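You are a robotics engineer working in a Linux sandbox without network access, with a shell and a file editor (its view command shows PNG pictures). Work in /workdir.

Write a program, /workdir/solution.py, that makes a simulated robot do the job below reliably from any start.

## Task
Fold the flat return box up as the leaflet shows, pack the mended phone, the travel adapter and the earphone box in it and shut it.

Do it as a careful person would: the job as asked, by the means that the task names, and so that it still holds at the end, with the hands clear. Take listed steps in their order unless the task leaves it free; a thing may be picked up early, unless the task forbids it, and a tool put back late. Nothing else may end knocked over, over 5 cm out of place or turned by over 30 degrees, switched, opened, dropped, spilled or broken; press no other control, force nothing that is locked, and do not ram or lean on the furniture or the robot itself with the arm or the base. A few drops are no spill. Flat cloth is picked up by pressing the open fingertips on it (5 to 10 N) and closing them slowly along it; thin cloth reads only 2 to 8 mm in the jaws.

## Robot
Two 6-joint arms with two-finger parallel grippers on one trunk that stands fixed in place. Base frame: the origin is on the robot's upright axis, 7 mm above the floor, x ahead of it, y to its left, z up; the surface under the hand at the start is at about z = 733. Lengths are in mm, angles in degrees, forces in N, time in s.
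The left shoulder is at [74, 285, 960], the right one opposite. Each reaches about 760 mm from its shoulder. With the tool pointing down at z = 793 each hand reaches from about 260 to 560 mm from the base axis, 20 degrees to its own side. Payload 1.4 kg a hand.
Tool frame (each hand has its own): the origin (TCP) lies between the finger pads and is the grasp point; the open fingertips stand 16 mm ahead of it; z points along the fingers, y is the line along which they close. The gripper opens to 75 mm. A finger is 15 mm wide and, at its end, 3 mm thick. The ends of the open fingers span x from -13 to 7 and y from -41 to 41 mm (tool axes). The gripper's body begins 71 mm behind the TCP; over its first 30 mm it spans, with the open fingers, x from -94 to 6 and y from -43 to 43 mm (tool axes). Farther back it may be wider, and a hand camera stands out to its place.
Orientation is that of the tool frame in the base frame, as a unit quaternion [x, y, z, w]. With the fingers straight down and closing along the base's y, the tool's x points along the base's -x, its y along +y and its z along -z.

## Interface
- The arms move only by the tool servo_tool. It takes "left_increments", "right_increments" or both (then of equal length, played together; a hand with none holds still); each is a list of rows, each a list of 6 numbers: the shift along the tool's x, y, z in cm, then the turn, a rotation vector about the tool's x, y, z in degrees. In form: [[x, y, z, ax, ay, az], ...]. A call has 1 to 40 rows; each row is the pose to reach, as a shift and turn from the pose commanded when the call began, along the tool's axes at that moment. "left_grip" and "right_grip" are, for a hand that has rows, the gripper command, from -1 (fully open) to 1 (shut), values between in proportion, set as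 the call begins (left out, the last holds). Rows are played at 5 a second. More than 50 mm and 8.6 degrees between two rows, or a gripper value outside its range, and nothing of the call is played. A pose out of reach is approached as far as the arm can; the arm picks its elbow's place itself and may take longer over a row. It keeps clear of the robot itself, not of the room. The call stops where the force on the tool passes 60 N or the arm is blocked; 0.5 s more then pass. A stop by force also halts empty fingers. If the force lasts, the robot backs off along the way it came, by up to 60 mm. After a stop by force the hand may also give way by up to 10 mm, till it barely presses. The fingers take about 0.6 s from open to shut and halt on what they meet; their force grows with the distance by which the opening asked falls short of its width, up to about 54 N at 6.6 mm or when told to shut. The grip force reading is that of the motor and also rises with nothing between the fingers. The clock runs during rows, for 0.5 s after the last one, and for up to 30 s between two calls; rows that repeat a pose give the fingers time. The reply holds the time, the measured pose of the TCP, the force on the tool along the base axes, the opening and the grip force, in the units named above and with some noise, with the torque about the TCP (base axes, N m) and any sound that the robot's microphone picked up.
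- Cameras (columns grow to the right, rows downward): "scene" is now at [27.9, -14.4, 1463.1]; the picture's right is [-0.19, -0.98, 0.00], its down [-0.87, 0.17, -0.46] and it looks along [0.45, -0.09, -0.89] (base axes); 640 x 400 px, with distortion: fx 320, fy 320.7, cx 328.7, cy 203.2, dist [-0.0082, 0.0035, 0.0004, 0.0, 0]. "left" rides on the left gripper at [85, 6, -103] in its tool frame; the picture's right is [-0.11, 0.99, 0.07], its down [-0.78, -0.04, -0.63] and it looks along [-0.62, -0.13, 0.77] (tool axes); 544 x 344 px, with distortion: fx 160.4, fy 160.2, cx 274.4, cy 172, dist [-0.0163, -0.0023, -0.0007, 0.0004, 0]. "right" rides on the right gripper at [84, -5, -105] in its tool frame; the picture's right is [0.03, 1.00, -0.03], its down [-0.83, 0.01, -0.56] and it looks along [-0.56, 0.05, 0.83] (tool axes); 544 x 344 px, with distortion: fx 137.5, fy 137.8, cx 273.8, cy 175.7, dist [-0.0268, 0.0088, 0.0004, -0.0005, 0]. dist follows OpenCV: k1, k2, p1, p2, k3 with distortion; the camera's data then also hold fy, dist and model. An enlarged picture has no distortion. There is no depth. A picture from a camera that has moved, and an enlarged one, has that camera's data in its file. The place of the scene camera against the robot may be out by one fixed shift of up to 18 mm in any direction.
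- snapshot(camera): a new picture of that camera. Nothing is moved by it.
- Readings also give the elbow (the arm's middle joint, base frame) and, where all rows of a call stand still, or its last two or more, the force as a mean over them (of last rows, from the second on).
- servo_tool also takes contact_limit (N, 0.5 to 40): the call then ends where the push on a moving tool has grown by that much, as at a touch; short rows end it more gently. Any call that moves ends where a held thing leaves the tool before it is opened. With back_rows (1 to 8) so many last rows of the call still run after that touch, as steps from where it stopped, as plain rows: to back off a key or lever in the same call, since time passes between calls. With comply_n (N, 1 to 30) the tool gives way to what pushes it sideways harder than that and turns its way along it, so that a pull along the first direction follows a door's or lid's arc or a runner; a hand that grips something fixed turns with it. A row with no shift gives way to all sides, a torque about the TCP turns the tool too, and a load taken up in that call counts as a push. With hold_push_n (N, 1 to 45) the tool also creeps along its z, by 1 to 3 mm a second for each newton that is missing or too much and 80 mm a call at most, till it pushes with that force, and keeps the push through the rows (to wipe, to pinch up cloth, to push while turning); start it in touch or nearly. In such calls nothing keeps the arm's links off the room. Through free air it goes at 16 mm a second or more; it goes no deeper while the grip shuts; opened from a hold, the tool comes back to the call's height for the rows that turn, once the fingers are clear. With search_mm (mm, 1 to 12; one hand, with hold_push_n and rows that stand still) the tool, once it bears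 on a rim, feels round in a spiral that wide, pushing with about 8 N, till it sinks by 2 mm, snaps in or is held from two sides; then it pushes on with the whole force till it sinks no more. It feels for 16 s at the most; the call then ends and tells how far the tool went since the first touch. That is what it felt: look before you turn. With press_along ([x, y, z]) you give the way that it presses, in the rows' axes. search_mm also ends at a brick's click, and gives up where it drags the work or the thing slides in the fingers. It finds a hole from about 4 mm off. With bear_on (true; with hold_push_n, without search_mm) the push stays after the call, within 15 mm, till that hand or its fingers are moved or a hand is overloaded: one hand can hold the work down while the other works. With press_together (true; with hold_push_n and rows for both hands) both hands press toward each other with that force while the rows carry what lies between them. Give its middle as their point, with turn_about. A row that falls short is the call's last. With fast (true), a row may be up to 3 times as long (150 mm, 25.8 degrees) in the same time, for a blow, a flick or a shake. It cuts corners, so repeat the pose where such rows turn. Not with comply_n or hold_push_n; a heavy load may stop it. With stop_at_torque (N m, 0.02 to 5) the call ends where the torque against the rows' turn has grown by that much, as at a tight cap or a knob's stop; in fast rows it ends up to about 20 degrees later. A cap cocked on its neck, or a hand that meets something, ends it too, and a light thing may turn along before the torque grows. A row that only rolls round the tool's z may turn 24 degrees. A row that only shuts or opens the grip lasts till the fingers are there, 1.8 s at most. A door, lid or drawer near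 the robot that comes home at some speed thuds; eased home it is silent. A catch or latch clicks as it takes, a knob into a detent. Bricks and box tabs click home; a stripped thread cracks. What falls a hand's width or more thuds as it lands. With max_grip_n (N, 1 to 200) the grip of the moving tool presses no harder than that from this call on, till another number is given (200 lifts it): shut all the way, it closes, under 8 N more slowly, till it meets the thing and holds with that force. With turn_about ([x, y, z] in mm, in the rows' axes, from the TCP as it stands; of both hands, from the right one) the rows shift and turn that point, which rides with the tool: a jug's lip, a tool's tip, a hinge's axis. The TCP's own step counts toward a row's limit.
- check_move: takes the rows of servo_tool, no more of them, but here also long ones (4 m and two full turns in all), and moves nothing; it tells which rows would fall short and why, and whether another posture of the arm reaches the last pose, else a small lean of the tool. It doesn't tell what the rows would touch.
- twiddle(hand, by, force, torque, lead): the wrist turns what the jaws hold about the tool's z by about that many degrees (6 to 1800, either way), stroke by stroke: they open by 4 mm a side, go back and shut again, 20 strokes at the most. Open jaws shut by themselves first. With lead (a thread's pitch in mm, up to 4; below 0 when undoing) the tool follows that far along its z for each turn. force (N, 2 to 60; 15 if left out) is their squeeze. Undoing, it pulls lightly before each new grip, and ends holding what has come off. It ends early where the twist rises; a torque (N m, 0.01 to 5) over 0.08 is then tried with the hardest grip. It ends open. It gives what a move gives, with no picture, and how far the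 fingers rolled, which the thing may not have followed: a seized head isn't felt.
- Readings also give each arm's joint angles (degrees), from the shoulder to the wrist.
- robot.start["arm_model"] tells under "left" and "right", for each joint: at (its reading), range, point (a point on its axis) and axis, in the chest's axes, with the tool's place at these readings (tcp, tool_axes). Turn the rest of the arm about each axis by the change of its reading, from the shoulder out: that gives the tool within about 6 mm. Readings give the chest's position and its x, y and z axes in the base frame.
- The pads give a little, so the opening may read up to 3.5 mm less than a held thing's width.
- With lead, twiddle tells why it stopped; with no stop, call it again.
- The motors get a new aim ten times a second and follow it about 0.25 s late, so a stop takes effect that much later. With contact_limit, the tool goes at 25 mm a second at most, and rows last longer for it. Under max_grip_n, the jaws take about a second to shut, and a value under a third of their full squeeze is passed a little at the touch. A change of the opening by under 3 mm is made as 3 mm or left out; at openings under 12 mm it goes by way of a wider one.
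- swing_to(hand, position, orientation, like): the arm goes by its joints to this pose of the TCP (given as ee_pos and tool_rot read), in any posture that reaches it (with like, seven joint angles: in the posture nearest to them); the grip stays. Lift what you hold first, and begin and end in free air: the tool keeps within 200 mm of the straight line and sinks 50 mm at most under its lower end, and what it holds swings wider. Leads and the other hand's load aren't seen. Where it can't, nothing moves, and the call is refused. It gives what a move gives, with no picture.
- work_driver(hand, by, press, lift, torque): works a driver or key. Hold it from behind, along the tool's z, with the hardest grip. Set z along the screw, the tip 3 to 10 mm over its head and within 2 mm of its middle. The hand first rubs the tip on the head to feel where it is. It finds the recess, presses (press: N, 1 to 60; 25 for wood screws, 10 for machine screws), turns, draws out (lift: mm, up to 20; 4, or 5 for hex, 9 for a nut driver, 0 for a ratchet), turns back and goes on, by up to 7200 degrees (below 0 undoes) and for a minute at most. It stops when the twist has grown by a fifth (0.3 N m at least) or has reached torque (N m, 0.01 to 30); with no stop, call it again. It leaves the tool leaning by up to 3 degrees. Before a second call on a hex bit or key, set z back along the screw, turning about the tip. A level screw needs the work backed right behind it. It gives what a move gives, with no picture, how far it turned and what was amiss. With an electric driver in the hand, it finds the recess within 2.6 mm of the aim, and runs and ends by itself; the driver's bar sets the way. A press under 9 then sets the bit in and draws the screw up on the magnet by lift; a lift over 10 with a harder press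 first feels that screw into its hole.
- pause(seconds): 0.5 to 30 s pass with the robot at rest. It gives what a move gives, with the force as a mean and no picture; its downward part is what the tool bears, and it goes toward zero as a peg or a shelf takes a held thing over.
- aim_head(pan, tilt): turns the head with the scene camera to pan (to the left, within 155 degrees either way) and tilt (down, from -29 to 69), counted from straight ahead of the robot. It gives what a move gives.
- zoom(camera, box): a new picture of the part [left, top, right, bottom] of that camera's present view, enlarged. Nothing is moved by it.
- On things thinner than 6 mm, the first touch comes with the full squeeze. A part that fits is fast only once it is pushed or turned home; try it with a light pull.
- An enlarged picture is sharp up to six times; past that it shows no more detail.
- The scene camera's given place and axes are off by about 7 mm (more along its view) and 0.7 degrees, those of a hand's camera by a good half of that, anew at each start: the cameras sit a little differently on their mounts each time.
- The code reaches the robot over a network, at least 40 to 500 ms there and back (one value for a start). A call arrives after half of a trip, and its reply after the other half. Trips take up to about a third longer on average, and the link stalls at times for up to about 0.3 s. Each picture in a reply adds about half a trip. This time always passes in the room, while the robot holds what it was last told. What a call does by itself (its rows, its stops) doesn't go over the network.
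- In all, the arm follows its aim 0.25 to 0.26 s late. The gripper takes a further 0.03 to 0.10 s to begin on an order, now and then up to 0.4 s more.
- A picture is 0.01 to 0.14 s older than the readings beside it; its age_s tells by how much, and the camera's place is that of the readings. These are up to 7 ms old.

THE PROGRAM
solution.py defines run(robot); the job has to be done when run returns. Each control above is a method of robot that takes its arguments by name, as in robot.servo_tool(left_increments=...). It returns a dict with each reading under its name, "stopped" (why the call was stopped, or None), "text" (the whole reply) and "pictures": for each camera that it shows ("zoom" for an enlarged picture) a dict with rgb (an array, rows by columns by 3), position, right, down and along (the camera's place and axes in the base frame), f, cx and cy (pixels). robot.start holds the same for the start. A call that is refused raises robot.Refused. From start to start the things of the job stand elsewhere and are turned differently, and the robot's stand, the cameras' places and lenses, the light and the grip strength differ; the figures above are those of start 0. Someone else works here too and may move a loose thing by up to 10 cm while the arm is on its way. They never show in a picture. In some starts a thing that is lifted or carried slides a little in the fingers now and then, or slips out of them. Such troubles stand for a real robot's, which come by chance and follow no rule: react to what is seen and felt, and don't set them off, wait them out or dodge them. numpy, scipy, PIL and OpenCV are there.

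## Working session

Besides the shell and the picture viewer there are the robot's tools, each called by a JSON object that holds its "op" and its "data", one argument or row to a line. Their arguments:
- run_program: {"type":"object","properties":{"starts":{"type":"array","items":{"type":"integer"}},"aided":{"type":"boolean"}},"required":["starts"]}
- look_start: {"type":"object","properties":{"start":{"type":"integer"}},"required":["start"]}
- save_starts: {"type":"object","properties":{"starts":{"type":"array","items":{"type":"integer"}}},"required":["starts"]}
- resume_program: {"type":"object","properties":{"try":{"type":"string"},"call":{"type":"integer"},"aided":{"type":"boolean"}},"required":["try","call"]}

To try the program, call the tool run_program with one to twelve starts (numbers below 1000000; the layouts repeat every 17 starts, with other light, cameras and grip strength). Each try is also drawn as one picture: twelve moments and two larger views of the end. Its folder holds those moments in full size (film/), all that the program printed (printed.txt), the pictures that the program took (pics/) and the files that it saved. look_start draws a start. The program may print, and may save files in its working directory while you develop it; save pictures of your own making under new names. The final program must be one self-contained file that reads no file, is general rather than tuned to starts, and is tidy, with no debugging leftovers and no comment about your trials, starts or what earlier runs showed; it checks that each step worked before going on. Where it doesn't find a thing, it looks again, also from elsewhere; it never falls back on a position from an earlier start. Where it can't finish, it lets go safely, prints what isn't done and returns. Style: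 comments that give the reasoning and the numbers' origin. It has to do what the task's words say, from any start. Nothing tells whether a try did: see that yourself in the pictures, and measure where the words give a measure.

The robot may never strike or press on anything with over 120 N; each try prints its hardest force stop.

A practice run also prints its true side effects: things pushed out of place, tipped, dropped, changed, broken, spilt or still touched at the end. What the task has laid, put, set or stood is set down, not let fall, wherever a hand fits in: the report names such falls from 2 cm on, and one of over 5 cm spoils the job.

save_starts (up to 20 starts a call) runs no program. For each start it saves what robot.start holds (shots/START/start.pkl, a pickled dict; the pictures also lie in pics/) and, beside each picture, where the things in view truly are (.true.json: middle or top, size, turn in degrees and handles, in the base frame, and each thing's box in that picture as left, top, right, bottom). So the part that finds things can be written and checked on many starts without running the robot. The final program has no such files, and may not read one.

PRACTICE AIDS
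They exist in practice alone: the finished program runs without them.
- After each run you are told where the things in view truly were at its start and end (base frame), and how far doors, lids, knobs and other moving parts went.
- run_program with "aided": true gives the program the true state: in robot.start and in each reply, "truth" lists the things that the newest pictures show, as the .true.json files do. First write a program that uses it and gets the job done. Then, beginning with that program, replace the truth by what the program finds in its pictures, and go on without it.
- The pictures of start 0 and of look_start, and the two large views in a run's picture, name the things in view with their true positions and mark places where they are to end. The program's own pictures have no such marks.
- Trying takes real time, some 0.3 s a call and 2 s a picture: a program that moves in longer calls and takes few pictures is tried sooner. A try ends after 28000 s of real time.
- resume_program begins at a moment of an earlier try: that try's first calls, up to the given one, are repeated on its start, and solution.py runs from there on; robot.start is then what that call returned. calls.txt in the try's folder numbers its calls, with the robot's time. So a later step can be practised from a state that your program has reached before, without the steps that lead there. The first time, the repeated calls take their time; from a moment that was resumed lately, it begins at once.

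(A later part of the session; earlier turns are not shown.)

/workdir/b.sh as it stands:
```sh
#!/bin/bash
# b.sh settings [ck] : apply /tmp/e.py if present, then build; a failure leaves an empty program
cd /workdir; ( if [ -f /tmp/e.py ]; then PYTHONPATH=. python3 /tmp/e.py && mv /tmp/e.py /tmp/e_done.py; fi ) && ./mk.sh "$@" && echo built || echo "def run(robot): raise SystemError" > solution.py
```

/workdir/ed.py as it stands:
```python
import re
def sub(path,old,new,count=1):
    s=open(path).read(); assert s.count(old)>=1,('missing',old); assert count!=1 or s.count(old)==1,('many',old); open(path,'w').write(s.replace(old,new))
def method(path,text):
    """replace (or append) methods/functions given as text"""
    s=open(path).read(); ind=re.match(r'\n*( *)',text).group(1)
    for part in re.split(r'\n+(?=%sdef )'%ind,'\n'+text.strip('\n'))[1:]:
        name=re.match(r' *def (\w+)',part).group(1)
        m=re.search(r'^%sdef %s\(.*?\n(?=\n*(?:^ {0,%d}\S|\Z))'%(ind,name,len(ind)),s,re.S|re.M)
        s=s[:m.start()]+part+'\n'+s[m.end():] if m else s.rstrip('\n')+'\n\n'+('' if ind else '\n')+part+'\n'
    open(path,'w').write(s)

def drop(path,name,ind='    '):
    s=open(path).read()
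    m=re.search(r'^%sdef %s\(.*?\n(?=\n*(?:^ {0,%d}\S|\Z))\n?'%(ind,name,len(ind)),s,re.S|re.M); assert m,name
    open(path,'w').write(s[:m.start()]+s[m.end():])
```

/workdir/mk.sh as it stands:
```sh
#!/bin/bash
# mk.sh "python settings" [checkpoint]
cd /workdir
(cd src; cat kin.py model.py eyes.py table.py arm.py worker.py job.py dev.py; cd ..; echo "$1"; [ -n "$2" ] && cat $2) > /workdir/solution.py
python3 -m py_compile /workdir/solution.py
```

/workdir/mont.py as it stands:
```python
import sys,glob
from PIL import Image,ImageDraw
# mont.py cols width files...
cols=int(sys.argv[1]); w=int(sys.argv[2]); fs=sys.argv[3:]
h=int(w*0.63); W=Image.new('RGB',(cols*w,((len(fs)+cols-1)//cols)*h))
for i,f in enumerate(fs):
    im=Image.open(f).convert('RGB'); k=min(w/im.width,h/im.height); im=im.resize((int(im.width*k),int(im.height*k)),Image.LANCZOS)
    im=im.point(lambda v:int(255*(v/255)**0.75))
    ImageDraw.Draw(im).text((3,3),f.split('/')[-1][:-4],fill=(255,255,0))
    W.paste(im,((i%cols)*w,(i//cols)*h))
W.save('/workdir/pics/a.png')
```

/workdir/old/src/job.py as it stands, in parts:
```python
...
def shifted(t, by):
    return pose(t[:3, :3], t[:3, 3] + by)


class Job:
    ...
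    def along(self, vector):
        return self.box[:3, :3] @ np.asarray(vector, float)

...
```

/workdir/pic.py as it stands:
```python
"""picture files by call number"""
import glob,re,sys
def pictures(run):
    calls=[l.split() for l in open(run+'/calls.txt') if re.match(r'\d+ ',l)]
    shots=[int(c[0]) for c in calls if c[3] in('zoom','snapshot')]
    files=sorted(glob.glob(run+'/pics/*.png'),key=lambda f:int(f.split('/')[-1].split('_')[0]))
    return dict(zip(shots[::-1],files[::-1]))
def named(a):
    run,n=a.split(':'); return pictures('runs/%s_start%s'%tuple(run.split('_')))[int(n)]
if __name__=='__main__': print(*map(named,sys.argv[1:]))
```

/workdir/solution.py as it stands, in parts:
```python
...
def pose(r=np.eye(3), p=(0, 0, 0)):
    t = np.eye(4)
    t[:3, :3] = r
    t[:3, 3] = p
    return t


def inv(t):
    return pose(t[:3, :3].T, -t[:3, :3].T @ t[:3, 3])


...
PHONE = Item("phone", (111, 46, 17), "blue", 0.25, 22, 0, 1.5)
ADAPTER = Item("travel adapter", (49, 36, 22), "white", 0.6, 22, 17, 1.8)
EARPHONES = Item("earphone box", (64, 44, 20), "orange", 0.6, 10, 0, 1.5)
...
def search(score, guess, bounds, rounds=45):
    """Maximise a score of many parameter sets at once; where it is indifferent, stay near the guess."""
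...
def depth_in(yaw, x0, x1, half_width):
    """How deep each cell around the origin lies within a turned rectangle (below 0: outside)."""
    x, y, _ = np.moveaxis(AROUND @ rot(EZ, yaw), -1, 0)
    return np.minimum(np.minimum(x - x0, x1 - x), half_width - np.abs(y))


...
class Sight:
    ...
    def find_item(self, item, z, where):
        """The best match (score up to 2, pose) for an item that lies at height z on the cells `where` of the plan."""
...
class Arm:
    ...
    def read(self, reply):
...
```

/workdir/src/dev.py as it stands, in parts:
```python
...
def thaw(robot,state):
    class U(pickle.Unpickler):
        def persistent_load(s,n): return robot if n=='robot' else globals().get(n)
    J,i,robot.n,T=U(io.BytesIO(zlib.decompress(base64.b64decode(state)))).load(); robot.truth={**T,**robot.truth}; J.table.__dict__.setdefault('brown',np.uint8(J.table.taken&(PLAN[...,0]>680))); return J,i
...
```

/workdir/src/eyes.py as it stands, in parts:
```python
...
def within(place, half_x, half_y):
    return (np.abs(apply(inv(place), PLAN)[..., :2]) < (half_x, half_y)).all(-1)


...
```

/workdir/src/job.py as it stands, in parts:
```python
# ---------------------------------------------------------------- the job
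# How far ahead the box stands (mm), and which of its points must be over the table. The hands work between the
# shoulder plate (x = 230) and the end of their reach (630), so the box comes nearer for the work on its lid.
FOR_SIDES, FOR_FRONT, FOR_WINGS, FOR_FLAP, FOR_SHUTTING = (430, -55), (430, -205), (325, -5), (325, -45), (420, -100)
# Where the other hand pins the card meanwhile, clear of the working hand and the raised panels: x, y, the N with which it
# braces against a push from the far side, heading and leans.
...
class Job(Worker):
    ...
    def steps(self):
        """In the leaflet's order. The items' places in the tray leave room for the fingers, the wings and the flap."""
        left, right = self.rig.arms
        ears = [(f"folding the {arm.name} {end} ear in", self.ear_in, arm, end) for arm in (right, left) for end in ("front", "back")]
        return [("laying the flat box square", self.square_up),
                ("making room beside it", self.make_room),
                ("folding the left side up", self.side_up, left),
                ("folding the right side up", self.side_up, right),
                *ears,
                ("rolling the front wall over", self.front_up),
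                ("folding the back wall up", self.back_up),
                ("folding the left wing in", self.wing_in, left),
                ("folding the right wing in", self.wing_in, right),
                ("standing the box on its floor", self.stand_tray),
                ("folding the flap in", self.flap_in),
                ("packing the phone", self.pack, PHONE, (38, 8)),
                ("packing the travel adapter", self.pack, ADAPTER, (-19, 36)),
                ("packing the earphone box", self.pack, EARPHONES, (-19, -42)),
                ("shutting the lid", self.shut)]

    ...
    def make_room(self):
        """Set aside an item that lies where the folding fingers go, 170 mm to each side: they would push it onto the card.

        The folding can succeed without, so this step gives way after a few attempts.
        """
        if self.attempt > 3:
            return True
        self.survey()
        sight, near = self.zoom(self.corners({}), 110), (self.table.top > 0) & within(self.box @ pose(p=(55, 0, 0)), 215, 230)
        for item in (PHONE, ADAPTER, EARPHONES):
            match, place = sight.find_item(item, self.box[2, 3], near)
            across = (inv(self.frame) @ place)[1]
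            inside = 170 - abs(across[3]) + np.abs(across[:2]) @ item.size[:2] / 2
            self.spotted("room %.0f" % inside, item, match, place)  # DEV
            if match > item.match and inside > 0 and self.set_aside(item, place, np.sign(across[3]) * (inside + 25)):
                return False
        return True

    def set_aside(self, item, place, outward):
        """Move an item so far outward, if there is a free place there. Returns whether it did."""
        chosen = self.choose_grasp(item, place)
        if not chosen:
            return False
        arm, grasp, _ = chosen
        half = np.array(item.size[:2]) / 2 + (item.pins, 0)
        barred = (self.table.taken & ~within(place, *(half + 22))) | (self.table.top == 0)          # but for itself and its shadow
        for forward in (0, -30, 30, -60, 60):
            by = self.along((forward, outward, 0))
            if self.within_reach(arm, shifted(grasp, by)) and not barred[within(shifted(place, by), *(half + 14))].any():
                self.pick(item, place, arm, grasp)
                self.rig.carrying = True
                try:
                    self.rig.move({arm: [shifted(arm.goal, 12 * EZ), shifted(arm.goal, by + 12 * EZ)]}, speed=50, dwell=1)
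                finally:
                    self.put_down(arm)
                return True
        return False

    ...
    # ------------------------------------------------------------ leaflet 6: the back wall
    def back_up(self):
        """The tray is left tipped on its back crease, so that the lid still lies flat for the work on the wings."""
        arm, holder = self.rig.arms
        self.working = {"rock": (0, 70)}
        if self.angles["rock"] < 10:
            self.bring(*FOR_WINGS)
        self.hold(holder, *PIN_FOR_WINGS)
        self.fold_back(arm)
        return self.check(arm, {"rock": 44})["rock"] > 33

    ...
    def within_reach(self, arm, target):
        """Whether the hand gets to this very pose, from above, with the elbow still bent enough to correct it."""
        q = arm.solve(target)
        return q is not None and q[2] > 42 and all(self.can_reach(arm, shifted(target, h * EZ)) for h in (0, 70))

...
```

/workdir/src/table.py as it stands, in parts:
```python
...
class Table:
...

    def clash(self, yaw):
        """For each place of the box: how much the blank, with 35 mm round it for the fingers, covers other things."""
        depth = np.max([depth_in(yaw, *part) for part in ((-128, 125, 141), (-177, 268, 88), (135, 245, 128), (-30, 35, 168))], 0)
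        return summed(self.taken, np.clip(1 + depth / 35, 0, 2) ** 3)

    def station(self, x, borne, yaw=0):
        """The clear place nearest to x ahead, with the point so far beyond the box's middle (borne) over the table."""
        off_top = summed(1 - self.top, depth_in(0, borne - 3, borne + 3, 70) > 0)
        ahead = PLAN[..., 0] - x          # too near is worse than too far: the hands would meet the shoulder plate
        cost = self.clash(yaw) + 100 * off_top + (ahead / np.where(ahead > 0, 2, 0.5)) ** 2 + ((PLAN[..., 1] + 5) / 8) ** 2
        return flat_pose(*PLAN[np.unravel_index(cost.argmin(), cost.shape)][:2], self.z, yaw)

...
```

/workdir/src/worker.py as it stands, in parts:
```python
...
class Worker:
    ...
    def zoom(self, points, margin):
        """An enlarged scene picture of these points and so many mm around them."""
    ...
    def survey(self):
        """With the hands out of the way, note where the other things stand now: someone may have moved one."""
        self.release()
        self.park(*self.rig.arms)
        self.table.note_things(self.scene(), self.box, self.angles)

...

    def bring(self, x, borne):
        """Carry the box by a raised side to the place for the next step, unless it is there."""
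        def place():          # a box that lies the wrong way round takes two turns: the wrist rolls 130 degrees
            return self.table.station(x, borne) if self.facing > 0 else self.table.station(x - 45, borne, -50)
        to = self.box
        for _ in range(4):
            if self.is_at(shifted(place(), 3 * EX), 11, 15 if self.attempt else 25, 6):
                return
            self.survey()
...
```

{"op": "run_program", "data": {
  "starts": [122,134]
}}

```text
start 122: the program ran to its end; ended at 1210 s after 487 calls; force stops 0; side effects: none; picture: runs/154_start122/film.png
truly, at the start (base frame, mm): flat return box middle [366.0, -27.0, 745.0], turned -77.0 degrees; mended phone middle [499.0, 194.0, 753.0], turned 14.0 degrees; flat return box inside top [368.0, -26.0, 747.0], turned -77.0 degrees; travel adapter middle [326.0, -303.0, 755.0], turned 145.0 degrees; earphone box middle [449.0, -251.0, 754.0], turned -85.0 degrees; flat return box left side middle [340.0, 87.0, 745.0], turned to 0.0 degrees (shut 90.0, open 0.0); flat return box left front ear middle [245.0, 65.0, 745.0], turned to -0.0 degrees (shut 90.0, open 0.0); flat return box left back ear middle [434.0, 108.0, 745.0], turned to 0.0 degrees (shut 90.0, open 0.0); flat return box right front ear middle [297.0, -162.0, 745.0], turned to -0.0 degrees (shut 90.0, open 0.0); flat return box front wall middle [272.0, -48.0, 745.0], turned to -0.0 degrees (shut 90.0, open 0.0); flat return box right side middle [392.0, -140.0, 745.0], turned to 0.0 degrees (shut 90.0, open 0.0); flat return box wall top middle [245.0, -54.0, 745.0], turned to -0.0 degrees (shut 90.0, open 0.0); flat return box back wall middle [460.0, -5.0, 745.0], turned to -0.0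 degrees (shut 90.0, open 0.0); flat return box inner wall middle [218.0, -60.0, 745.0], turned to -0.0 degrees (shut 90.0, open 0.0); flat return box left lid wing middle [528.0, 118.0, 745.0], turned to 0.0 degrees (shut 90.0, open 0.0); flat return box right back ear middle [485.0, -119.0, 745.0], turned to 0.0 degrees (shut 90.0, open 0.0)
truly, at the end (base frame, mm): flat return box middle [399.0, 97.0, 745.0], turned -88.0 degrees; blue charging lead middle [352.0, 411.0, 746.0]; green charging lead middle [324.0, 507.0, 748.0]; narrow green plug middle [396.0, 512.0, 747.0], turned -29.0 degrees; narrow blue plug middle [452.0, 366.0, 747.0], turned -92.0 degrees; wide blue plug middle [461.0, 454.0, 748.0], turned -98.0 degrees; flat return box left side middle [396.0, 188.0, 770.0], turned to 89.7 degrees (shut 90.0, open 0.0); flat return box left lid wing middle [400.0, 182.0, 774.0], turned to 93.9 degrees (shut 90.0, open 0.0); wide green plug middle [440.0, 517.0, 749.0], turned -88.0 degrees; flat return box wall top middle [330.0, 95.0, 795.0], turned to 82.1 degrees (shut 90.0, open 0.0); flat return box front wall middle [327.0, 94.0, 770.0], turned to 89.5 degrees (shut 90.0, open 0.0); flat return box inner wall middle [334.0, 95.0, 771.0], turned to 96.9 degrees (shut 90.0, open 0.0); flat return box lid flap middle [338.0, 95.0, 771.0], turned to 85.8 degrees (shut 90.0, open 0.0); flat return box left back ear middle [465.0, 163.0, 770.0], turned to 89.4 degrees (shut 90.0, open 0.0); flat return box lid middle [406.0, 97.0, 792.0], turned to 93.9 degrees (shut 90.0, open 0.0); charger switch middle [547.0, 587.0, 806.0], slid to 0.0 (shut 0.0, open 14.0)
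truly, parts that move: flat return box left side turns from 90 (shut) to 0 (open) degrees: 0 at the start, 0 to 160.2 on the way, 89.7 at the end; flat return box left front ear turns from 90 (shut) to 0 (open) degrees: -0 at the start, -75.9 to 147.6 on the way, 89.6 at the end; flat return box left back ear turns from 90 (shut) to 0 (open) degrees: 0 at the start, -75.8 to 146.8 on the way, 89.4 at the end; flat return box right front ear turns from 90 (shut) to 0 (open) degrees: -0 at the start, -76.9 to 151.7 on the way, 89.6 at the end; flat return box front wall turns from 90 (shut) to 0 (open) degrees: -0 at the start, -0 to 90.6 on the way, 89.5 at the end; flat return box right side turns from 90 (shut) to 0 (open) degrees: 0 at the start, 0 to 160.5 on the way, 91.4 at the end; flat return box wall top turns from 90 (shut) to 0 (open) degrees: -0 at the start, -0 to 98.4 on the way, 82.1 at the end; flat return box back wall turns from 90 (shut) to 0 (open) degrees: -0 at the start, -1 to 90.5 on the way, 87.5 at the end
The box is folded, packed and shut.

start 134: the program ran to its end; ended at 1612 s after 625 calls; force stops 0; side effects: none; picture: runs/154_start134/film.png
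truly, at the start (base frame, mm): flat return box middle [382.0, -148.0, 746.0], turned -109.0 degrees; mended phone middle [547.0, 120.0, 752.0], turned -163.0 degrees; flat return box inside top [383.0, -149.0, 747.0], turned -109.0 degrees; travel adapter middle [264.0, -360.0, 756.0], turned -36.0 degrees; earphone box middle [386.0, -351.0, 754.0], turned -15.0 degrees; flat return box left front ear middle [327.0, -7.0, 746.0], turned to -0.0 degrees (shut 90.0, open 0.0); flat return box inner wall middle [238.0, -99.0, 746.0], turned to -0.0 degrees (shut 90.0, open 0.0); flat return box wall top middle [264.0, -108.0, 746.0], turned to -0.0 degrees (shut 90.0, open 0.0); flat return box front wall middle [290.0, -117.0, 746.0], turned to -0.0 degrees (shut 90.0, open 0.0); flat return box left side middle [419.0, -38.0, 746.0], turned to 0.0 degrees (shut 90.0, open 0.0); flat return box right front ear middle [252.0, -226.0, 746.0], turned to -0.0 degrees (shut 90.0, open 0.0); flat return box right side middle [344.0, -258.0, 746.0], turned to 0.0 degrees (shut 90.0, open 0.0); flat return box right back ear middle [434.0, -289.0, 746.0], turned to 0.0 degrees (shut 90.0, open 0.0); flat return box left back ear middle [510.0, -70.0, 746.0], turned to 0.0 degrees (shut 90.0, open 0.0); blue charging lead middle [342.0, 254.0, 746.0]; narrow blue plug middle [448.0, 198.0, 748.0], turned -111.0 degrees
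truly, at the end (base frame, mm): flat return box middle [369.0, 5.0, 746.0], turned -88.0 degrees; flat return box inside top [371.0, 5.0, 747.0], turned -88.0 degrees; green charging lead middle [345.0, 469.0, 746.0]; blue charging lead middle [342.0, 254.0, 746.0]; narrow green plug middle [434.0, 401.0, 748.0], turned -119.0 degrees; wide blue plug middle [441.0, 299.0, 749.0], turned -72.0 degrees; wide green plug middle [451.0, 469.0, 749.0], turned -85.0 degrees; narrow blue plug middle [448.0, 198.0, 748.0], turned -111.0 degrees; flat return box left side middle [366.0, 96.0, 770.0], turned to 90.2 degrees (shut 90.0, open 0.0); flat return box left lid wing middle [372.0, 92.0, 773.0], turned to 91.0 degrees (shut 90.0, open 0.0); flat return box right side middle [372.0, -86.0, 770.0], turned to 91.3 degrees (shut 90.0, open 0.0); flat return box right lid wing middle [377.0, -80.0, 773.0], turned to 94.5 degrees (shut 90.0, open 0.0); flat return box left back ear middle [436.0, 71.0, 770.0], turned to 89.5 degrees (shut 90.0, open 0.0); flat return box wall top middle [301.0, 3.0, 795.0], turned to 90.7 degrees (shut 90.0, open 0.0); flat return box front wall middle [297.0, 3.0, 770.0], turned to 89.4 degrees (shut 90.0, open 0.0); flat return box inner wall middle [305.0, 3.0, 771.0], turned to 88.5 degrees (shut 90.0, open 0.0)
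truly, parts that move: flat return box left front ear turns from 90 (shut) to 0 (open) degrees: -0 at the start, -77.5 to 150.3 on the way, 89.6 at the end; flat return box inner wall turns from 90 (shut) to 0 (open) degrees: -0 at the start, -0 to 104.9 on the way, 88.5 at the end; flat return box wall top turns from 90 (shut) to 0 (open) degrees: -0 at the start, -0 to 98.5 on the way, 90.7 at the end; flat return box front wall turns from 90 (shut) to 0 (open) degrees: -0 at the start, -0 to 90.6 on the way, 89.4 at the end; flat return box left side turns from 90 (shut) to 0 (open) degrees: 0 at the start, 0 to 160.6 on the way, 90.2 at the end; flat return box right front ear turns from 90 (shut) to 0 (open) degrees: -0 at the start, -77.6 to 152.4 on the way, 89.6 at the end; flat return box right side turns from 90 (shut) to 0 (open) degrees: 0 at the start, 0 to 160.6 on the way, 91.3 at the end; flat return box right back ear turns from 90 (shut) to 0 (open) degrees: 0 at the start, -77.6 to 151.6 on the way, 89.5 at the end
The box is folded, packed and shut.
```

```bash
cd /workdir && cp solution.py final_run154.py && python3 - <<'EOF' > /tmp/l.txt
import pic,re,sys
for s in (122,134):
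    P=pic.pictures('runs/154_start%d'%s)
    N=[n for n in sorted(P) if P[n].endswith('scene.png')]
    print(s,N,file=sys.stderr)
    print(*[P[n] for n in N[2:5]],end=' ')
EOF
python3 mont.py 3 420 $(cat /tmp/l.txt); ./b.sh "TRIES=6"
```

```text
built122 [4, 32, 69, 162, 219, 313, 411, 412]
134 [4, 32, 69, 89, 145, 191, 222, 275, 416, 443, 547]
```

View /workdir/pics/a.png

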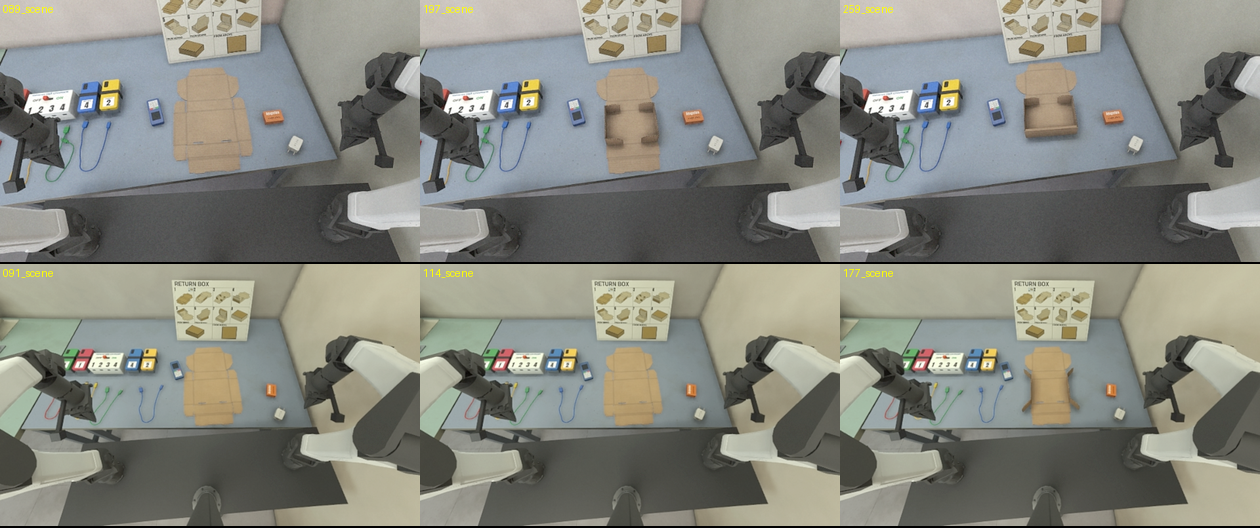

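```bash
cd /workdir && cat > /tmp/e.py <<'EOF'
from ed import *
sub("src/job.py", """        for forward in (0, -30, 30, -60, 60):
            by = self.along((forward, outward, 0))
            if self.within_reach(arm, shifted(grasp, by)) and not barred[within(shifted(place, by), *(half + 14))].any():
""", """        for more, forward in product((30, 10), (0, -30, 30, -60, 60)):
            by = self.along((forward, outward + more * np.sign(outward), 0))
            if self.within_reach(arm, shifted(grasp, by)) and not barred[within(shifted(place, by), *(half + 22))].any():
""")
sub("src/job.py", "np.sign(across[3]) * (inside + 25))", "np.sign(across[3]) * inside)")
sub("src/job.py", "Move an item so far outward, if there is a free place there. Returns whether it did.", "Move an item at least so far outward, to a place with 22 mm free all round for the fingers. Returns whether it did.")
EOF
./b.sh "TRIES=6"
```

```text
built
```

{"op": "run_program", "data": {
  "starts": [134,151,139],
  "aided": true
}}

```text
start 134: the program ran to its end; ended at 1190 s after 434 calls; force stops 0; side effects: none; picture: runs/155_start134/film.png
truly, at the start (base frame, mm): flat return box middle [382.0, -148.0, 746.0], turned -109.0 degrees; mended phone middle [547.0, 120.0, 752.0], turned -163.0 degrees; flat return box inside top [383.0, -149.0, 747.0], turned -109.0 degrees; travel adapter middle [264.0, -360.0, 756.0], turned -36.0 degrees; earphone box middle [386.0, -351.0, 754.0], turned -15.0 degrees; flat return box left front ear middle [327.0, -7.0, 746.0], turned to -0.0 degrees (shut 90.0, open 0.0); flat return box inner wall middle [238.0, -99.0, 746.0], turned to -0.0 degrees (shut 90.0, open 0.0); flat return box wall top middle [264.0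, -108.0, 746.0], turned to -0.0 degrees (shut 90.0, open 0.0); flat return box front wall middle [290.0, -117.0, 746.0], turned to -0.0 degrees (shut 90.0, open 0.0); flat return box left side middle [419.0, -38.0, 746.0], turned to 0.0 degrees (shut 90.0, open 0.0); flat return box right front ear middle [252.0, -226.0, 746.0], turned to -0.0 degrees (shut 90.0, open 0.0); flat return box right side middle [344.0, -258.0, 746.0], turned to 0.0 degrees (shut 90.0, open 0.0); flat return box right back ear middle [434.0, -289.0, 746.0], turned to 0.0 degrees (shut 90.0, open 0.0); flat return box left back ear middle [510.0, -70.0, 746.0], turned to 0.0 degrees (shut 90.0, open 0.0); blue charging lead middle [342.0, 254.0, 746.0]; narrow blue plug middle [448.0, 198.0, 748.0], turned -111.0 degrees
truly, at the end (base frame, mm): flat return box middle [307.0, -2.0, 786.0], turned -126.0 degrees; mended phone middle [548.0, 55.0, 752.0], turned -143.0 degrees; flat return box inside top [309.0, -4.0, 786.0], turned -126.0 degrees; travel adapter middle [264.0, -360.0, 756.0], turned -36.0 degrees; earphone box middle [386.0, -351.0, 754.0], turned -15.0 degrees; green charging lead middle [345.0, 469.0, 746.0]; blue charging lead middle [342.0, 254.0, 746.0]; narrow green plug middle [434.0, 401.0, 748.0], turned -119.0 degrees; wide blue plug middle [441.0, 299.0, 749.0], turned -72.0 degrees; wide green plug middle [451.0, 469.0, 749.0], turned -85.0 degrees; flat return box right lid wing middle [393.0, -188.0, 758.0], turned to 41.6 degrees (shut 90.0, open 0.0); flat return box right side middle [265.0, -84.0, 806.0], turned to 90.6 degrees (shut 90.0, open 0.0); narrow blue plug middle [448.0, 198.0, 748.0], turned -111.0 degrees; flat return box right back ear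 middle [328.0, -95.0, 767.0], turned to 88.0 degrees (shut 90.0, open 0.0); flat return box front wall middle [270.0, 24.0, 847.0], turned to 89.4 degrees (shut 90.0, open 0.0); flat return box left side middle [372.0, 64.0, 806.0], turned to 90.0 degrees (shut 90.0, open 0.0)
truly, parts that move: flat return box left front ear turns from 90 (shut) to 0 (open) degrees: -0 at the start, -77.4 to 147.4 on the way, 89.6 at the end; flat return box inner wall turns from 90 (shut) to 0 (open) degrees: -0 at the start, -0 to 103.2 on the way, 88.4 at the end; flat return box wall top turns from 90 (shut) to 0 (open) degrees: -0 at the start, -0 to 98.2 on the way, 90.7 at the end; flat return box front wall turns from 90 (shut) to 0 (open) degrees: -0 at the start, -0 to 90.6 on the way, 89.4 at the end; flat return box left side turns from 90 (shut) to 0 (open) degrees: 0 at the start, 0 to 160.6 on the way, 90 at the end; flat return box right front ear turns from 90 (shut) to 0 (open) degrees: -0 at the start, -77.8 to 152.6 on the way, 89.6 at the end; flat return box right side turns from 90 (shut) to 0 (open) degrees: 0 at the start, 0 to 160.7 on the way, 90.6 at the end; flat return box right back ear turns from 90 (shut) to 0 (open) degrees: 0 at the start, -77.7 to 152 on the way, 88 at the end

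start 151: the program ran to its end; ended at 1208 s after 516 calls; force stops 0; side effects: none; picture: runs/155_start151/film.png
truly, at the start (base frame, mm): flat return box middle [382.0, -148.0, 746.0], turned -109.0 degrees; mended phone middle [547.0, 120.0, 752.0], turned -163.0 degrees; flat return box inside top [383.0, -149.0, 747.0], turned -109.0 degrees; travel adapter middle [264.0, -360.0, 756.0], turned -36.0 degrees; earphone box middle [386.0, -351.0, 754.0], turned -15.0 degrees; flat return box left front ear middle [327.0, -7.0, 746.0], turned to -0.0 degrees (shut 90.0, open 0.0); flat return box inner wall middle [238.0, -99.0, 746.0], turned to -0.0 degrees (shut 90.0, open 0.0); flat return box wall top middle [264.0, -108.0, 746.0], turned to -0.0 degrees (shut 90.0, open 0.0); flat return box front wall middle [290.0, -117.0, 746.0], turned to -0.0 degrees (shut 90.0, open 0.0); flat return box left side middle [419.0, -39.0, 746.0], turned to 0.0 degrees (shut 90.0, open 0.0); flat return box right side middle [344.0, -258.0, 746.0], turned to 0.0 degrees (shut 90.0, open 0.0); flat return box right front ear middle [252.0, -226.0, 746.0], turned to -0.0 degrees (shut 90.0, open 0.0); flat return box right back ear middle [434.0, -289.0, 746.0], turned to 0.0 degrees (shut 90.0, open 0.0); flat return box left back ear middle [510.0, -70.0, 746.0], turned to 0.0 degrees (shut 90.0, open 0.0); flat return box back wall middle [473.0, -180.0, 746.0], turned to -0.0 degrees (shut 90.0, open 0.0); blue charging lead middle [342.0, 254.0, 746.0]
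truly, at the end (base frame, mm): flat return box middle [413.0, -1.0, 746.0], turned -89.0 degrees; green charging lead middle [344.0, 467.0, 746.0]; blue charging lead middle [342.0, 254.0, 746.0]; narrow green plug middle [434.0, 401.0, 748.0], turned -119.0 degrees; wide blue plug middle [441.0, 299.0, 749.0], turned -72.0 degrees; wide green plug middle [449.0, 469.0, 749.0], turned -84.0 degrees; narrow blue plug middle [448.0, 198.0, 748.0], turned -111.0 degrees; flat return box right side middle [415.0, -92.0, 770.0], turned to 91.5 degrees (shut 90.0, open 0.0); flat return box right lid wing middle [418.0, -86.0, 773.0], turned to 94.5 degrees (shut 90.0, open 0.0); flat return box left side middle [412.0, 91.0, 770.0], turned to 89.5 degrees (shut 90.0, open 0.0); flat return box left lid wing middle [415.0, 86.0, 773.0], turned to 91.3 degrees (shut 90.0, open 0.0); flat return box wall top middle [345.0, -2.0, 795.0], turned to 91.3 degrees (shut 90.0, open 0.0); charger switch middle [617.0, 486.0, 807.0], slid to 0.0 (shut 0.0, open 14.0); flat return box front wall middle [341.0, -2.0, 770.0], turned to 89.4 degrees (shut 90.0, open 0.0); flat return box inner wall middle [349.0, -2.0, 771.0], turned to 87.9 degrees (shut 90.0, open 0.0); flat return box left back ear middle [481.0, 64.0, 771.0], turned to 89.6 degrees (shut 90.0, open 0.0)
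truly, parts that move: flat return box left front ear turns from 90 (shut) to 0 (open) degrees: -0 at the start, -77.2 to 146.5 on the way, 89.6 at the end; flat return box inner wall turns from 90 (shut) to 0 (open) degrees: -0 at the start, -0 to 106.8 on the way, 87.9 at the end; flat return box wall top turns from 90 (shut) to 0 (open) degrees: -0 at the start, -0 to 98.1 on the way, 91.3 at the end; flat return box front wall turns from 90 (shut) to 0 (open) degrees: -0 at the start, -0 to 90.6 on the way, 89.4 at the end; flat return box left side turns from 90 (shut) to 0 (open) degrees: 0 at the start, 0 to 160.6 on the way, 89.5 at the end; flat return box right side turns from 90 (shut) to 0 (open) degrees: 0 at the start, 0 to 160.4 on the way, 91.5 at the end; flat return box right front ear turns from 90 (shut) to 0 (open) degrees: -0 at the start, -76.7 to 150.9 on the way, 89.6 at the end; flat return box right back ear turns from 90 (shut) to 0 (open) degrees: 0 at the start, -76.7 to 150.5 on the way, 89.6 at the end

start 139: the program ran to its end; ended at 1122 s after 486 calls; force stops 0; side effects: none; picture: runs/155_start139/film.png
truly, at the start (base frame, mm): flat return box middle [366.0, -27.0, 745.0], turned -77.0 degrees; mended phone middle [499.0, 194.0, 753.0], turned 14.0 degrees; flat return box inside top [368.0, -26.0, 747.0], turned -77.0 degrees; travel adapter middle [326.0, -303.0, 755.0], turned 145.0 degrees; earphone box middle [449.0, -251.0, 754.0], turned -85.0 degrees; flat return box left side middle [340.0, 87.0, 745.0], turned to 0.0 degrees (shut 90.0, open 0.0); flat return box left front ear middle [245.0, 65.0, 745.0], turned to -0.0 degrees (shut 90.0, open 0.0); flat return box left back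 ear middle [434.0, 108.0, 745.0], turned to 0.0 degrees (shut 90.0, open 0.0); flat return box front wall middle [272.0, -48.0, 745.0], turned to -0.0 degrees (shut 90.0, open 0.0); flat return box wall top middle [245.0, -54.0, 745.0], turned to -0.0 degrees (shut 90.0, open 0.0); flat return box back wall middle [460.0, -5.0, 745.0], turned to -0.0 degrees (shut 90.0, open 0.0); flat return box inner wall middle [218.0, -60.0, 745.0], turned to -0.0 degrees (shut 90.0, open 0.0); flat return box right front ear middle [297.0, -162.0, 745.0], turned to -0.0 degrees (shut 90.0, open 0.0); flat return box left lid wing middle [528.0, 118.0, 745.0], turned to 0.0 degrees (shut 90.0, open 0.0); flat return box right side middle [392.0, -140.0, 745.0], turned to 0.0 degrees (shut 90.0, open 0.0); flat return box lid middle [549.0, 15.0, 745.0], turned to -0.0 degrees (shut 90.0, open 0.0)
truly, at the end (base frame, mm): flat return box middle [410.0, 76.0, 745.0], turned -88.0 degrees; blue charging lead middle [352.0, 411.0, 746.0]; green charging lead middle [324.0, 507.0, 748.0]; narrow green plug middle [396.0, 512.0, 747.0], turned -28.0 degrees; narrow blue plug middle [452.0, 366.0, 747.0], turned -90.0 degrees; wide blue plug middle [460.0, 454.0, 748.0], turned -100.0 degrees; wide green plug middle [440.0, 517.0, 749.0], turned -87.0 degrees; flat return box left side middle [407.0, 167.0, 770.0], turned to 89.7 degrees (shut 90.0, open 0.0); flat return box left lid wing middle [411.0, 162.0, 775.0], turned to 91.8 degrees (shut 90.0, open 0.0); flat return box wall top middle [341.0, 74.0, 794.0], turned to 91.9 degrees (shut 90.0, open 0.0); flat return box front wall middle [338.0, 74.0, 770.0], turned to 89.4 degrees (shut 90.0, open 0.0); flat return box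 lid flap middle [349.0, 74.0, 773.0], turned to 86.6 degrees (shut 90.0, open 0.0); flat return box inner wall middle [345.0, 74.0, 770.0], turned to 87.3 degrees (shut 90.0, open 0.0); flat return box lid middle [417.0, 76.0, 793.0], turned to 93.0 degrees (shut 90.0, open 0.0); charger switch middle [547.0, 587.0, 806.0], slid to 0.0 (shut 0.0, open 14.0); flat return box back wall middle [482.0, 78.0, 770.0], turned to 87.5 degrees (shut 90.0, open 0.0)
truly, parts that move: flat return box left side turns from 90 (shut) to 0 (open) degrees: 0 at the start, 0 to 160.4 on the way, 89.7 at the end; flat return box left front ear turns from 90 (shut) to 0 (open) degrees: -0 at the start, -76.4 to 151.2 on the way, 89.6 at the end; flat return box left back ear turns from 90 (shut) to 0 (open) degrees: 0 at the start, -76.3 to 145.9 on the way, 89.4 at the end; flat return box front wall turns from 90 (shut) to 0 (open) degrees: -0 at the start, -0 to 90.6 on the way, 89.4 at the end; flat return box wall top turns from 90 (shut) to 0 (open) degrees: -0 at the start, -0 to 98.4 on the way, 91.9 at the end; flat return box back wall turns from 90 (shut) to 0 (open) degrees: -0 at the start, -1 to 90.5 on the way, 87.5 at the end; flat return box inner wall turns from 90 (shut) to 0 (open) degrees: -0 at the start, -0 to 109.6 on the way, 87.3 at the end; flat return box right front ear turns from 90 (shut) to 0 (open) degrees: -0 at the start, -76.8 to 153.5 on the way, 89.6 at the end
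```

```bash
cd /workdir && for r in runs/155_*; do echo $r; grep -h "room\|AGAIN\|STOP\|AT \|GAVE\|DONE\|EXC\| # " $r/notes.txt | cut -c1-110 | tr '\n' '|' | sed 's/  */ /g'; echo; done
```

```text
runs/155_start134
0 # 0 square_up 430,-50,0|68 # 1 make_room 434,-52,0|70 room 30 phone 1.92 3,-2,0|80 AGAIN make_room it did not hold|84 room -11 phone 1.93 5,-2,1|84 room -17 ta 0.66 394,418,53|84 room -27 eb 0.55 312,451,31|84 # 2 side_up 434,-52,0|110 # 3 side_up 444,-36,-1|137 # 4 ear_in 444,-36,-1|143 # 5 ear_in 444,-35,-1|152 # 6 ear_in 444,-37,-1|163 # 7 ear_in 447,-29,-2|188 # 8 front_up 436,-6,0|242 # 9 back_up 457,-18,1|265 # 10 wing_in 344,-1,1|282 AGAIN wing_in it did not hold|297 AGAIN wing_in it did not hold|312 AGAIN wing_in it did not hold|327 AGAIN wing_in it did not hold|342 AGAIN wing_in it did not hold|367 # 11 wing_in 328,8,-37|393 AGAIN wing_in it did not hold|399 AGAIN wing_in it did not hold|402 AT wing_in:1667 fold_up:1446|409 AGAIN wing_in the finger has slipped off the card|419 AGAIN wing_in it did not hold|425 AGAIN wing_in it did not hold|431 AGAIN wing_in it did not hold|431 GAVE UP 11 folding the right wing in|
runs/155_start139
0 # 0 square_up 430,-50,0|68 # 1 make_room 434,-20,0|70 room -9 phone 1.94 -2,0,0|70 room -46 ta 0.80 -19,141,-47|70 room -25 eb 1.99 0,2,-1|70 # 2 side_up 434,-20,0|96 # 3 side_up 435,-19,0|123 # 4 ear_in 435,-20,0|129 # 5 ear_in 435,-19,1|138 # 6 ear_in 435,-20,0|149 # 7 ear_in 435,-21,1|158 # 8 front_up 435,-19,0|213 # 9 back_up 451,-19,-1|236 # 10 wing_in 330,-6,0|261 # 11 wing_in 330,-5,-1|284 # 12 stand_tray 330,-8,0|292 # 13 flap_in 329,-7,0|307 # 14 pack 328,-7,0|352 # 15 pack 418,-19,0|383 # 16 pack 418,-19,0|409 # 17 shut 418,-19,0|483 DONE|
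runs/155_start151
0 # 0 square_up 430,-50,0|68 # 1 make_room 435,-67,-1|70 room 22 phone 1.94 3,4,0|81 AGAIN make_room it did not hold|85 room -7 phone 1.93 -4,1,-1|85 room -12 ta 0.62 389,404,53|85 room -23 eb 0.53 303,443,31|85 # 2 side_up 435,-67,-1|111 # 3 side_up 436,-66,-1|138 # 4 ear_in 435,-67,-1|160 # 5 ear_in 433,-35,-1|169 # 6 ear_in 433,-37,-1|180 # 7 ear_in 433,-38,-1|189 # 8 front_up 432,-36,-1|233 # 9 back_up 435,-35,-2|256 # 10 wing_in 328,-38,-1|282 # 11 wing_in 326,-36,-2|306 # 12 stand_tray 326,-42,-1|314 # 13 flap_in 325,-41,0|329 # 14 pack 324,-41,0|374 # 15 pack 427,-70,0|403 # 16 pack 427,-70,0|433 # 17 shut 427,-70,0|513 DONE|
```

```bash
cd /workdir && awk '$1>=256 && $1<=313' runs/155_start134/notes.txt | cut -c1-130; sed -n '/    def fold_up/,/^$/p;/^        def place(angle, radius/,/leaflet 3/p;/    def wing_in/,/    def stand_tray/p' src/job.py
```

```text
256  look 0.01 0,0,0
258  at front l -64,45,38 F -5,1,0 BOX 7,6,-1 
259  rock l 99,47,145 F -1,0,7 rock=84 BOX 9,8,-1 
263  rocked l 40,190,141 F -2,0,0 rock=40 BOX 9,8,-1 
265  look 0.01 0,-1,1 rock 40/40
265  # 10 wing_in 344,-1,1
268  tipped r -13,-32,90 F 2,1,-1 back=9 rock=31 phone@226,170,8 y-163 t0 
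272  under l 200,100,29 F 0,2,4 w36 back=4 rock=36 BOX -6,-1,-10 phone@212,180,8 y-145 t0 
274  pinch l 196,101,14 F 1,1,0 BOX -6,-2,-10 
275  park back=0 BOX -6,-2,-10 
276  bent l 195,82,11 F -3,2,1 BOX -6,-1,-11 phone@208,182,8 y-143 t0 
281 LOOK! 0.25 -1,-4,3 lw 5/-0 rock 39/38
282  look 0.01 -1,-1,1 lw 0/-0 rock 39/38
282 AGAIN wing_in it did not hold
284  tipped r -13,-30,91 F 2,1,0 back=7 rock=31 phone@218,195,8 y-146 t0 
288  under l 204,103,29 F 2,2,4 w36 BOX -2,-1,-4 phone@214,184,14 y-142 t15 
290  pinch l 202,103,22 F 0,1,0 back=0 rock=38 BOX -2,-1,-4 phone@216,183,8 y-143 t0 
291  park BOX -2,-1,-4 
292  bent l 194,83,6 F 4,-1,0 BOX -2,-1,-4 
297  look 0.01 0,0,1 lw 0/0 rock 39/38
297 AGAIN wing_in it did not hold
299  tipped r -13,-31,89 F 2,1,0 back=8 rock=30 phone@218,182,7 y-143 t0 
303  under l 204,103,31 F 2,2,3 w36 back=4 rock=34 BOX -3,-1,-8 phone@203,187,7 y-128 t0 
305  pinch l 200,102,20 F 1,0,0 back=0 rock=38 BOX -4,-1,-8 
306  park BOX -4,-1,-8 
307  bent l 194,81,9 F -3,1,0 BOX -4,-1,-8 
312  look 0.01 0,0,0 lw 0/-0 rock 38/38
312 AGAIN wing_in it did not hold
    def fold_up(self, arm, steps, seconds, x=0.0, crease=HALF_Y, width=WALL, pitch=0):
        """With the fingertips behind a side or wing, press it far over for a while, since it springs half way back."""
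        s = arm.sign

        def place(angle, radius=0.65):
            axes = attitude(180, pitch, np.clip(65 - 0.3 * angle, 20, 35), s)
            return self.at(axes, self.on_side(arm, angle, radius * width, 3, x, crease))
        forces = [self.along(rot(EX, s * a) @ (0, -s * inward, turning)) for a, _, inward, turning in steps]
        self.rig.move({arm: [place(a, r) for a, r, _, _ in steps]}, push={arm: forces}, speed=45)
        self.say("up", arm)  # DEV
        self.rig.take(self.robot.pause(seconds=seconds))
        self.say("folded", arm)  # DEV
        if self.tip(arm)[2] < 5:
            raise Failed("the finger has slipped off the card")
        self.rig.move({arm: [place(120), place(85), place(50, 0.8), place(35, 1.35)]}, push={arm: NO_PUSH}, speed=70)
        self.say("free", arm)  # DEV

    # ------------------------------------------------------------ leaflet 3: the ears
    def wing_in(self, arm):
        """A wing is started with the jaws and then pressed over like a side."""
        name, rock = arm.name + " wing", self.angles["rock"]
        self.working = {name: (0, 105), "rock": (rock - 8, rock + 4)}
        if self.angles[name] < 30:
            self.raise_wing(arm)
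            if self.check(arm, {name: 45})[name] < 30:
                return False
        self.hold(self.rig.other(arm), *PIN_FOR_WINGS)
        self.travel({arm: self.at(attitude(180, -12, 35, arm.sign), (198, arm.sign * 138, 18))}, grip=0)
        # Angle, part of the width, N toward the crease, N round it.
        steps = [(22, 1.0, 0, 0), (45, 0.8, 0.5, 2), (70, 0.75, 0, 4.5), (95, 0.7, 0, 5), (125, 0.72, 1, 6), (152, 0.72, 1.5, 6)]
        # A wing that stays short of 90 degrees may land on the side's rim: it passes it by only 1.3 mm.
        self.fold_up(arm, steps, 4, 198, 87.2, 41, -12)
        return self.check(arm, {name: 93})[name] > 88 - self.attempt

    def raise_wing(self, arm):
        """One hand tips the tray back, so that the lid hovers. The other takes the wing in its jaws and bends it up."""
        rig, s, helper, rock = self.rig, arm.sign, self.rig.other(arm), self.angles["rock"]
        name = arm.name + " wing"

        def hook(angle, away=0.0):
            rim = apply(panel_poses({"rock": angle})["floor"], (-63, -s * 30, 51))
            return self.at(attitude(95, 0, 28, -s), rim + (9 + away, 0, -18))

        def jaws(hover, angle, away=0.0):
            grasp = tip_at(rot(EX, -s * 90) @ attitude(180, -12), (200, s * 104, CARD / 2))
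            return shifted(self.box @ panel_poses({"back": hover, name: angle})[name] @ grasp, self.along((0, s * away, 0)))
        self.release()
        # Slippery jaws would squeeze the card out if it lay more than 38 degrees askew in them.
        self.travel({helper: hook(rock, 20), arm: jaws(4.5, 34, 32)}, height=110, grip={helper: 0, arm: 36})
        rig.move({helper: [hook(rock), hook(max(rock - 12, 29))]}, speed=30, dwell=1)          # it would topple at 26 degrees
        self.say("tipped", helper)  # DEV
        rig.settle(arm, 2.5)
        rig.move({arm: jaws(4.5, 34)}, speed=30, dwell=1)
        self.say("under", arm)  # DEV
        rig.move({helper: hook(rock, 20)}, speed=60)
        rig.move({arm: arm.goal}, grip={arm: 0}, dwell=5)
        self.say("pinch", arm)  # DEV
        self.park(helper)
        rig.move({arm: [jaws(0, angle) for angle in (50, 70, 90, 105)]}, push={arm: -2 * EZ}, dwell=4)
        self.say("bent", arm)  # DEV
        rig.move({arm: jaws(0, 60)}, push={arm: NO_PUSH})
        rig.move({arm: arm.goal}, grip={arm: 24}, dwell=3)
        self.let_up(arm, (0, s * 30, 45))

    def stand_tray(self):
```

```bash
cd /workdir && grep -h " under" runs/155_start151/notes.txt runs/155_start139/notes.txt | cut -c1-50 | tail -4; cat > /tmp/e.py <<'EOF'
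from ed import *
sub("src/table.py", """    def clash(self, yaw):
        \"\"\"For each place of the box: how much the blank, with 35 mm round it for the fingers, covers other things.\"\"\"
        depth = np.max([depth_in(yaw, *part) for part in ((-128, 125, 141), (-177, 268, 88), (135, 245, 128), (-30, 35, 168))], 0)
""", """    def clash(self, yaw, hands):
        \"\"\"For each place of the box: how much the blank and the room for the hands, with 35 mm round them, cover other things.\"\"\"
        depth = np.max([depth_in(yaw, *part) for part in ((-128, 125, 141), (-177, 268, 88), (135, 245, 128), hands)], 0)
""")
sub("src/table.py", "def station(self, x, borne, yaw=0):", "def station(self, x, borne, hands, yaw=0):")
sub("src/table.py", "self.clash(yaw) +", "self.clash(yaw, hands) +")
sub("src/worker.py", "def bring(self, x, borne):", "def bring(self, x, *needs):")
sub("src/worker.py", "self.table.station(x, borne) if self.facing > 0 else self.table.station(x - 45, borne, -50)", "self.table.station(x, *needs) if self.facing > 0 else self.table.station(x - 45, *needs, -50)")
sub("src/job.py", """# How far ahead the box stands (mm), and which of its points must be over the table. The hands work between the
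# shoulder plate (x = 230) and the end of their reach (630), so the box comes nearer for the work on its lid.
FOR_SIDES, FOR_FRONT, FOR_WINGS, FOR_FLAP, FOR_SHUTTING = (430, -55), (430, -205), (325, -5), (325, -45), (420, -100)
""", """# Where the hands come down to the table, in the box frame: from x, to x, and how far to each side.
AT_SIDES, AT_EARS, AT_WINGS = (-30, 35, 168), (-135, 135, 170), (170, 230, 200)
# How far ahead the box stands (mm), which of its points must be over the table, and the room for the hands. They work between
# the shoulder plate (x = 230) and the end of their reach (630), so the box comes nearer for the work on its lid.
FOR_SIDES, FOR_FRONT, FOR_SHUTTING = (430, -55, AT_SIDES), (430, -205, AT_SIDES), (420, -100, AT_SIDES)
FOR_WINGS, FOR_FLAP = (325, -5, AT_WINGS), (325, -45, AT_WINGS)
""")
sub("src/job.py", """("making room beside it", self.make_room),""", """("making room beside it", self.make_room, *AT_EARS),""")
sub("src/job.py", """                ("folding the back wall up", self.back_up),
""", """                ("making room beside the lid", self.room_for_wings),
                ("folding the back wall up", self.back_up),
""")
method("src/job.py", '''    def make_room(self, x0, x1, half_width):
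        """Set aside an item that lies where the folding fingers go: it would block them, or be pushed onto the card.

        The folding may succeed without, so this step gives way after a few attempts.
        """
        if self.attempt > 3:
            return True
        self.survey()
        middle, half = self.box @ pose(p=((x0 + x1) / 2, 0, 0)), np.array([(x1 - x0) / 2, half_width])
        sight, near = self.zoom(middle[:3, 3], 290), (self.table.top > 0) & within(middle, *(half + 60))
        for item in (PHONE, ADAPTER, EARPHONES):
            match, place = sight.find_item(item, self.box[2, 3], near)
            lie = (inv(middle) @ place)[:2]
            overlap = half - np.abs(lie[:, 3]) + np.abs(lie[:, :2]) @ item.size[:2] / 2
            self.spotted("room " + I(overlap), item, match, place)  # DEV
            if match > item.match and overlap.min() > 0 and self.set_aside(item, place, np.sign(lie[1, 3]) * overlap[1]):
                return False
        return True
''')
sub("src/job.py", "by = self.along((forward, outward + more * np.sign(outward), 0))", "by = self.box[:3, :3] @ (forward, outward + more * np.sign(outward), 0)")
sub("src/job.py", """    def back_up(self):""", """    def room_for_wings(self):
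        \"\"\"Once the tray is tipped back it can't be carried, so its place has to do for the wings too.\"\"\"
        self.bring(*FOR_WINGS)
        return self.make_room(*AT_WINGS)

    def back_up(self):""")
EOF
./b.sh "TRIES=6"; grep -n "station(\|bring(" src/*.py | cut -c1-120; cat > /tmp/s.py <<'EOF'
import sys,glob,re
sys.path.insert(0,'/workdir')
from solution import *
import solution
class R: truth={}
seen=set()
for f in sorted(glob.glob('runs/1[2-5]*/ck_08_*'))[::-1]:
    s=int(re.search(r'start(\d+)',f)[1])
    if s%17 in seen and s not in(134,151): continue
    try: J,i=thaw(R(),eval(open(f).read().split('=',1)[1]))
    except Exception as e: continue
    seen.add(s%17)
    print(s%17,I(J.table.station(325,-5,AT_SIDES)[:2,3]),'->',I(J.table.station(*FOR_WINGS)[:2,3]),end=' | ')
EOF
python3 /tmp/s.py
```

```text
263  under l 202,102,29 F -1,1,4 w36 back=13 rock=
287  under r 196,-101,18 F 2,0,-1 w36 
242  under l 197,101,19 F 2,0,-1 w36 
265  under r 197,-102,20 F 2,-1,-1 w36 
built
src/job.py:93:        return self.table.station(*FOR_SIDES, 0 if self.facing > 0 else 180)
src/job.py:181:            self.bring(*FOR_SIDES)
src/job.py:262:        self.bring(*FOR_SIDES)
src/job.py:311:            self.bring(*FOR_FRONT)
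src/job.py:431:        self.bring(*FOR_WINGS)
src/job.py:439:            self.bring(*FOR_WINGS)
src/job.py:536:        self.bring(*FOR_FLAP)
src/job.py:583:        self.bring(*FOR_SHUTTING)
src/job.py:748:            self.bring(*FOR_SHUTTING)
src/table.py:37:    def station(self, x, borne, hands, yaw=0):
src/worker.py:260:    def bring(self, x, *needs):
src/worker.py:263:            return self.table.station(x, *needs) if self.facing > 0 else self.table.station(x - 45, *n
15 328,-28 -> 328,-88 | 3 328,-4 -> 328,-36 | 15 328,-12 -> 328,-64 | 13 328,-20 -> 328,-4 | 12 328,-8 -> 328,-4 | 11 328,-4 -> 328,-16 | 9 328,16 -> 328,4 | 8 328,-12 -> 328,-28 | 7 328,-4 -> 328,-44 | 2 348,-16 -> 348,-16 | 14 328,-12 -> 328,-4 | 10 328,-36 -> 328,-24 | 0 328,-4 -> 328,-4 | 16 328,-8 -> 328,-4 | 6 328,-8 -> 328,-56 | 5 328,-12 -> 324,-44 | 4 328,-4 -> 328,-32 | 1 328,-80 -> 328,-60 | 
```

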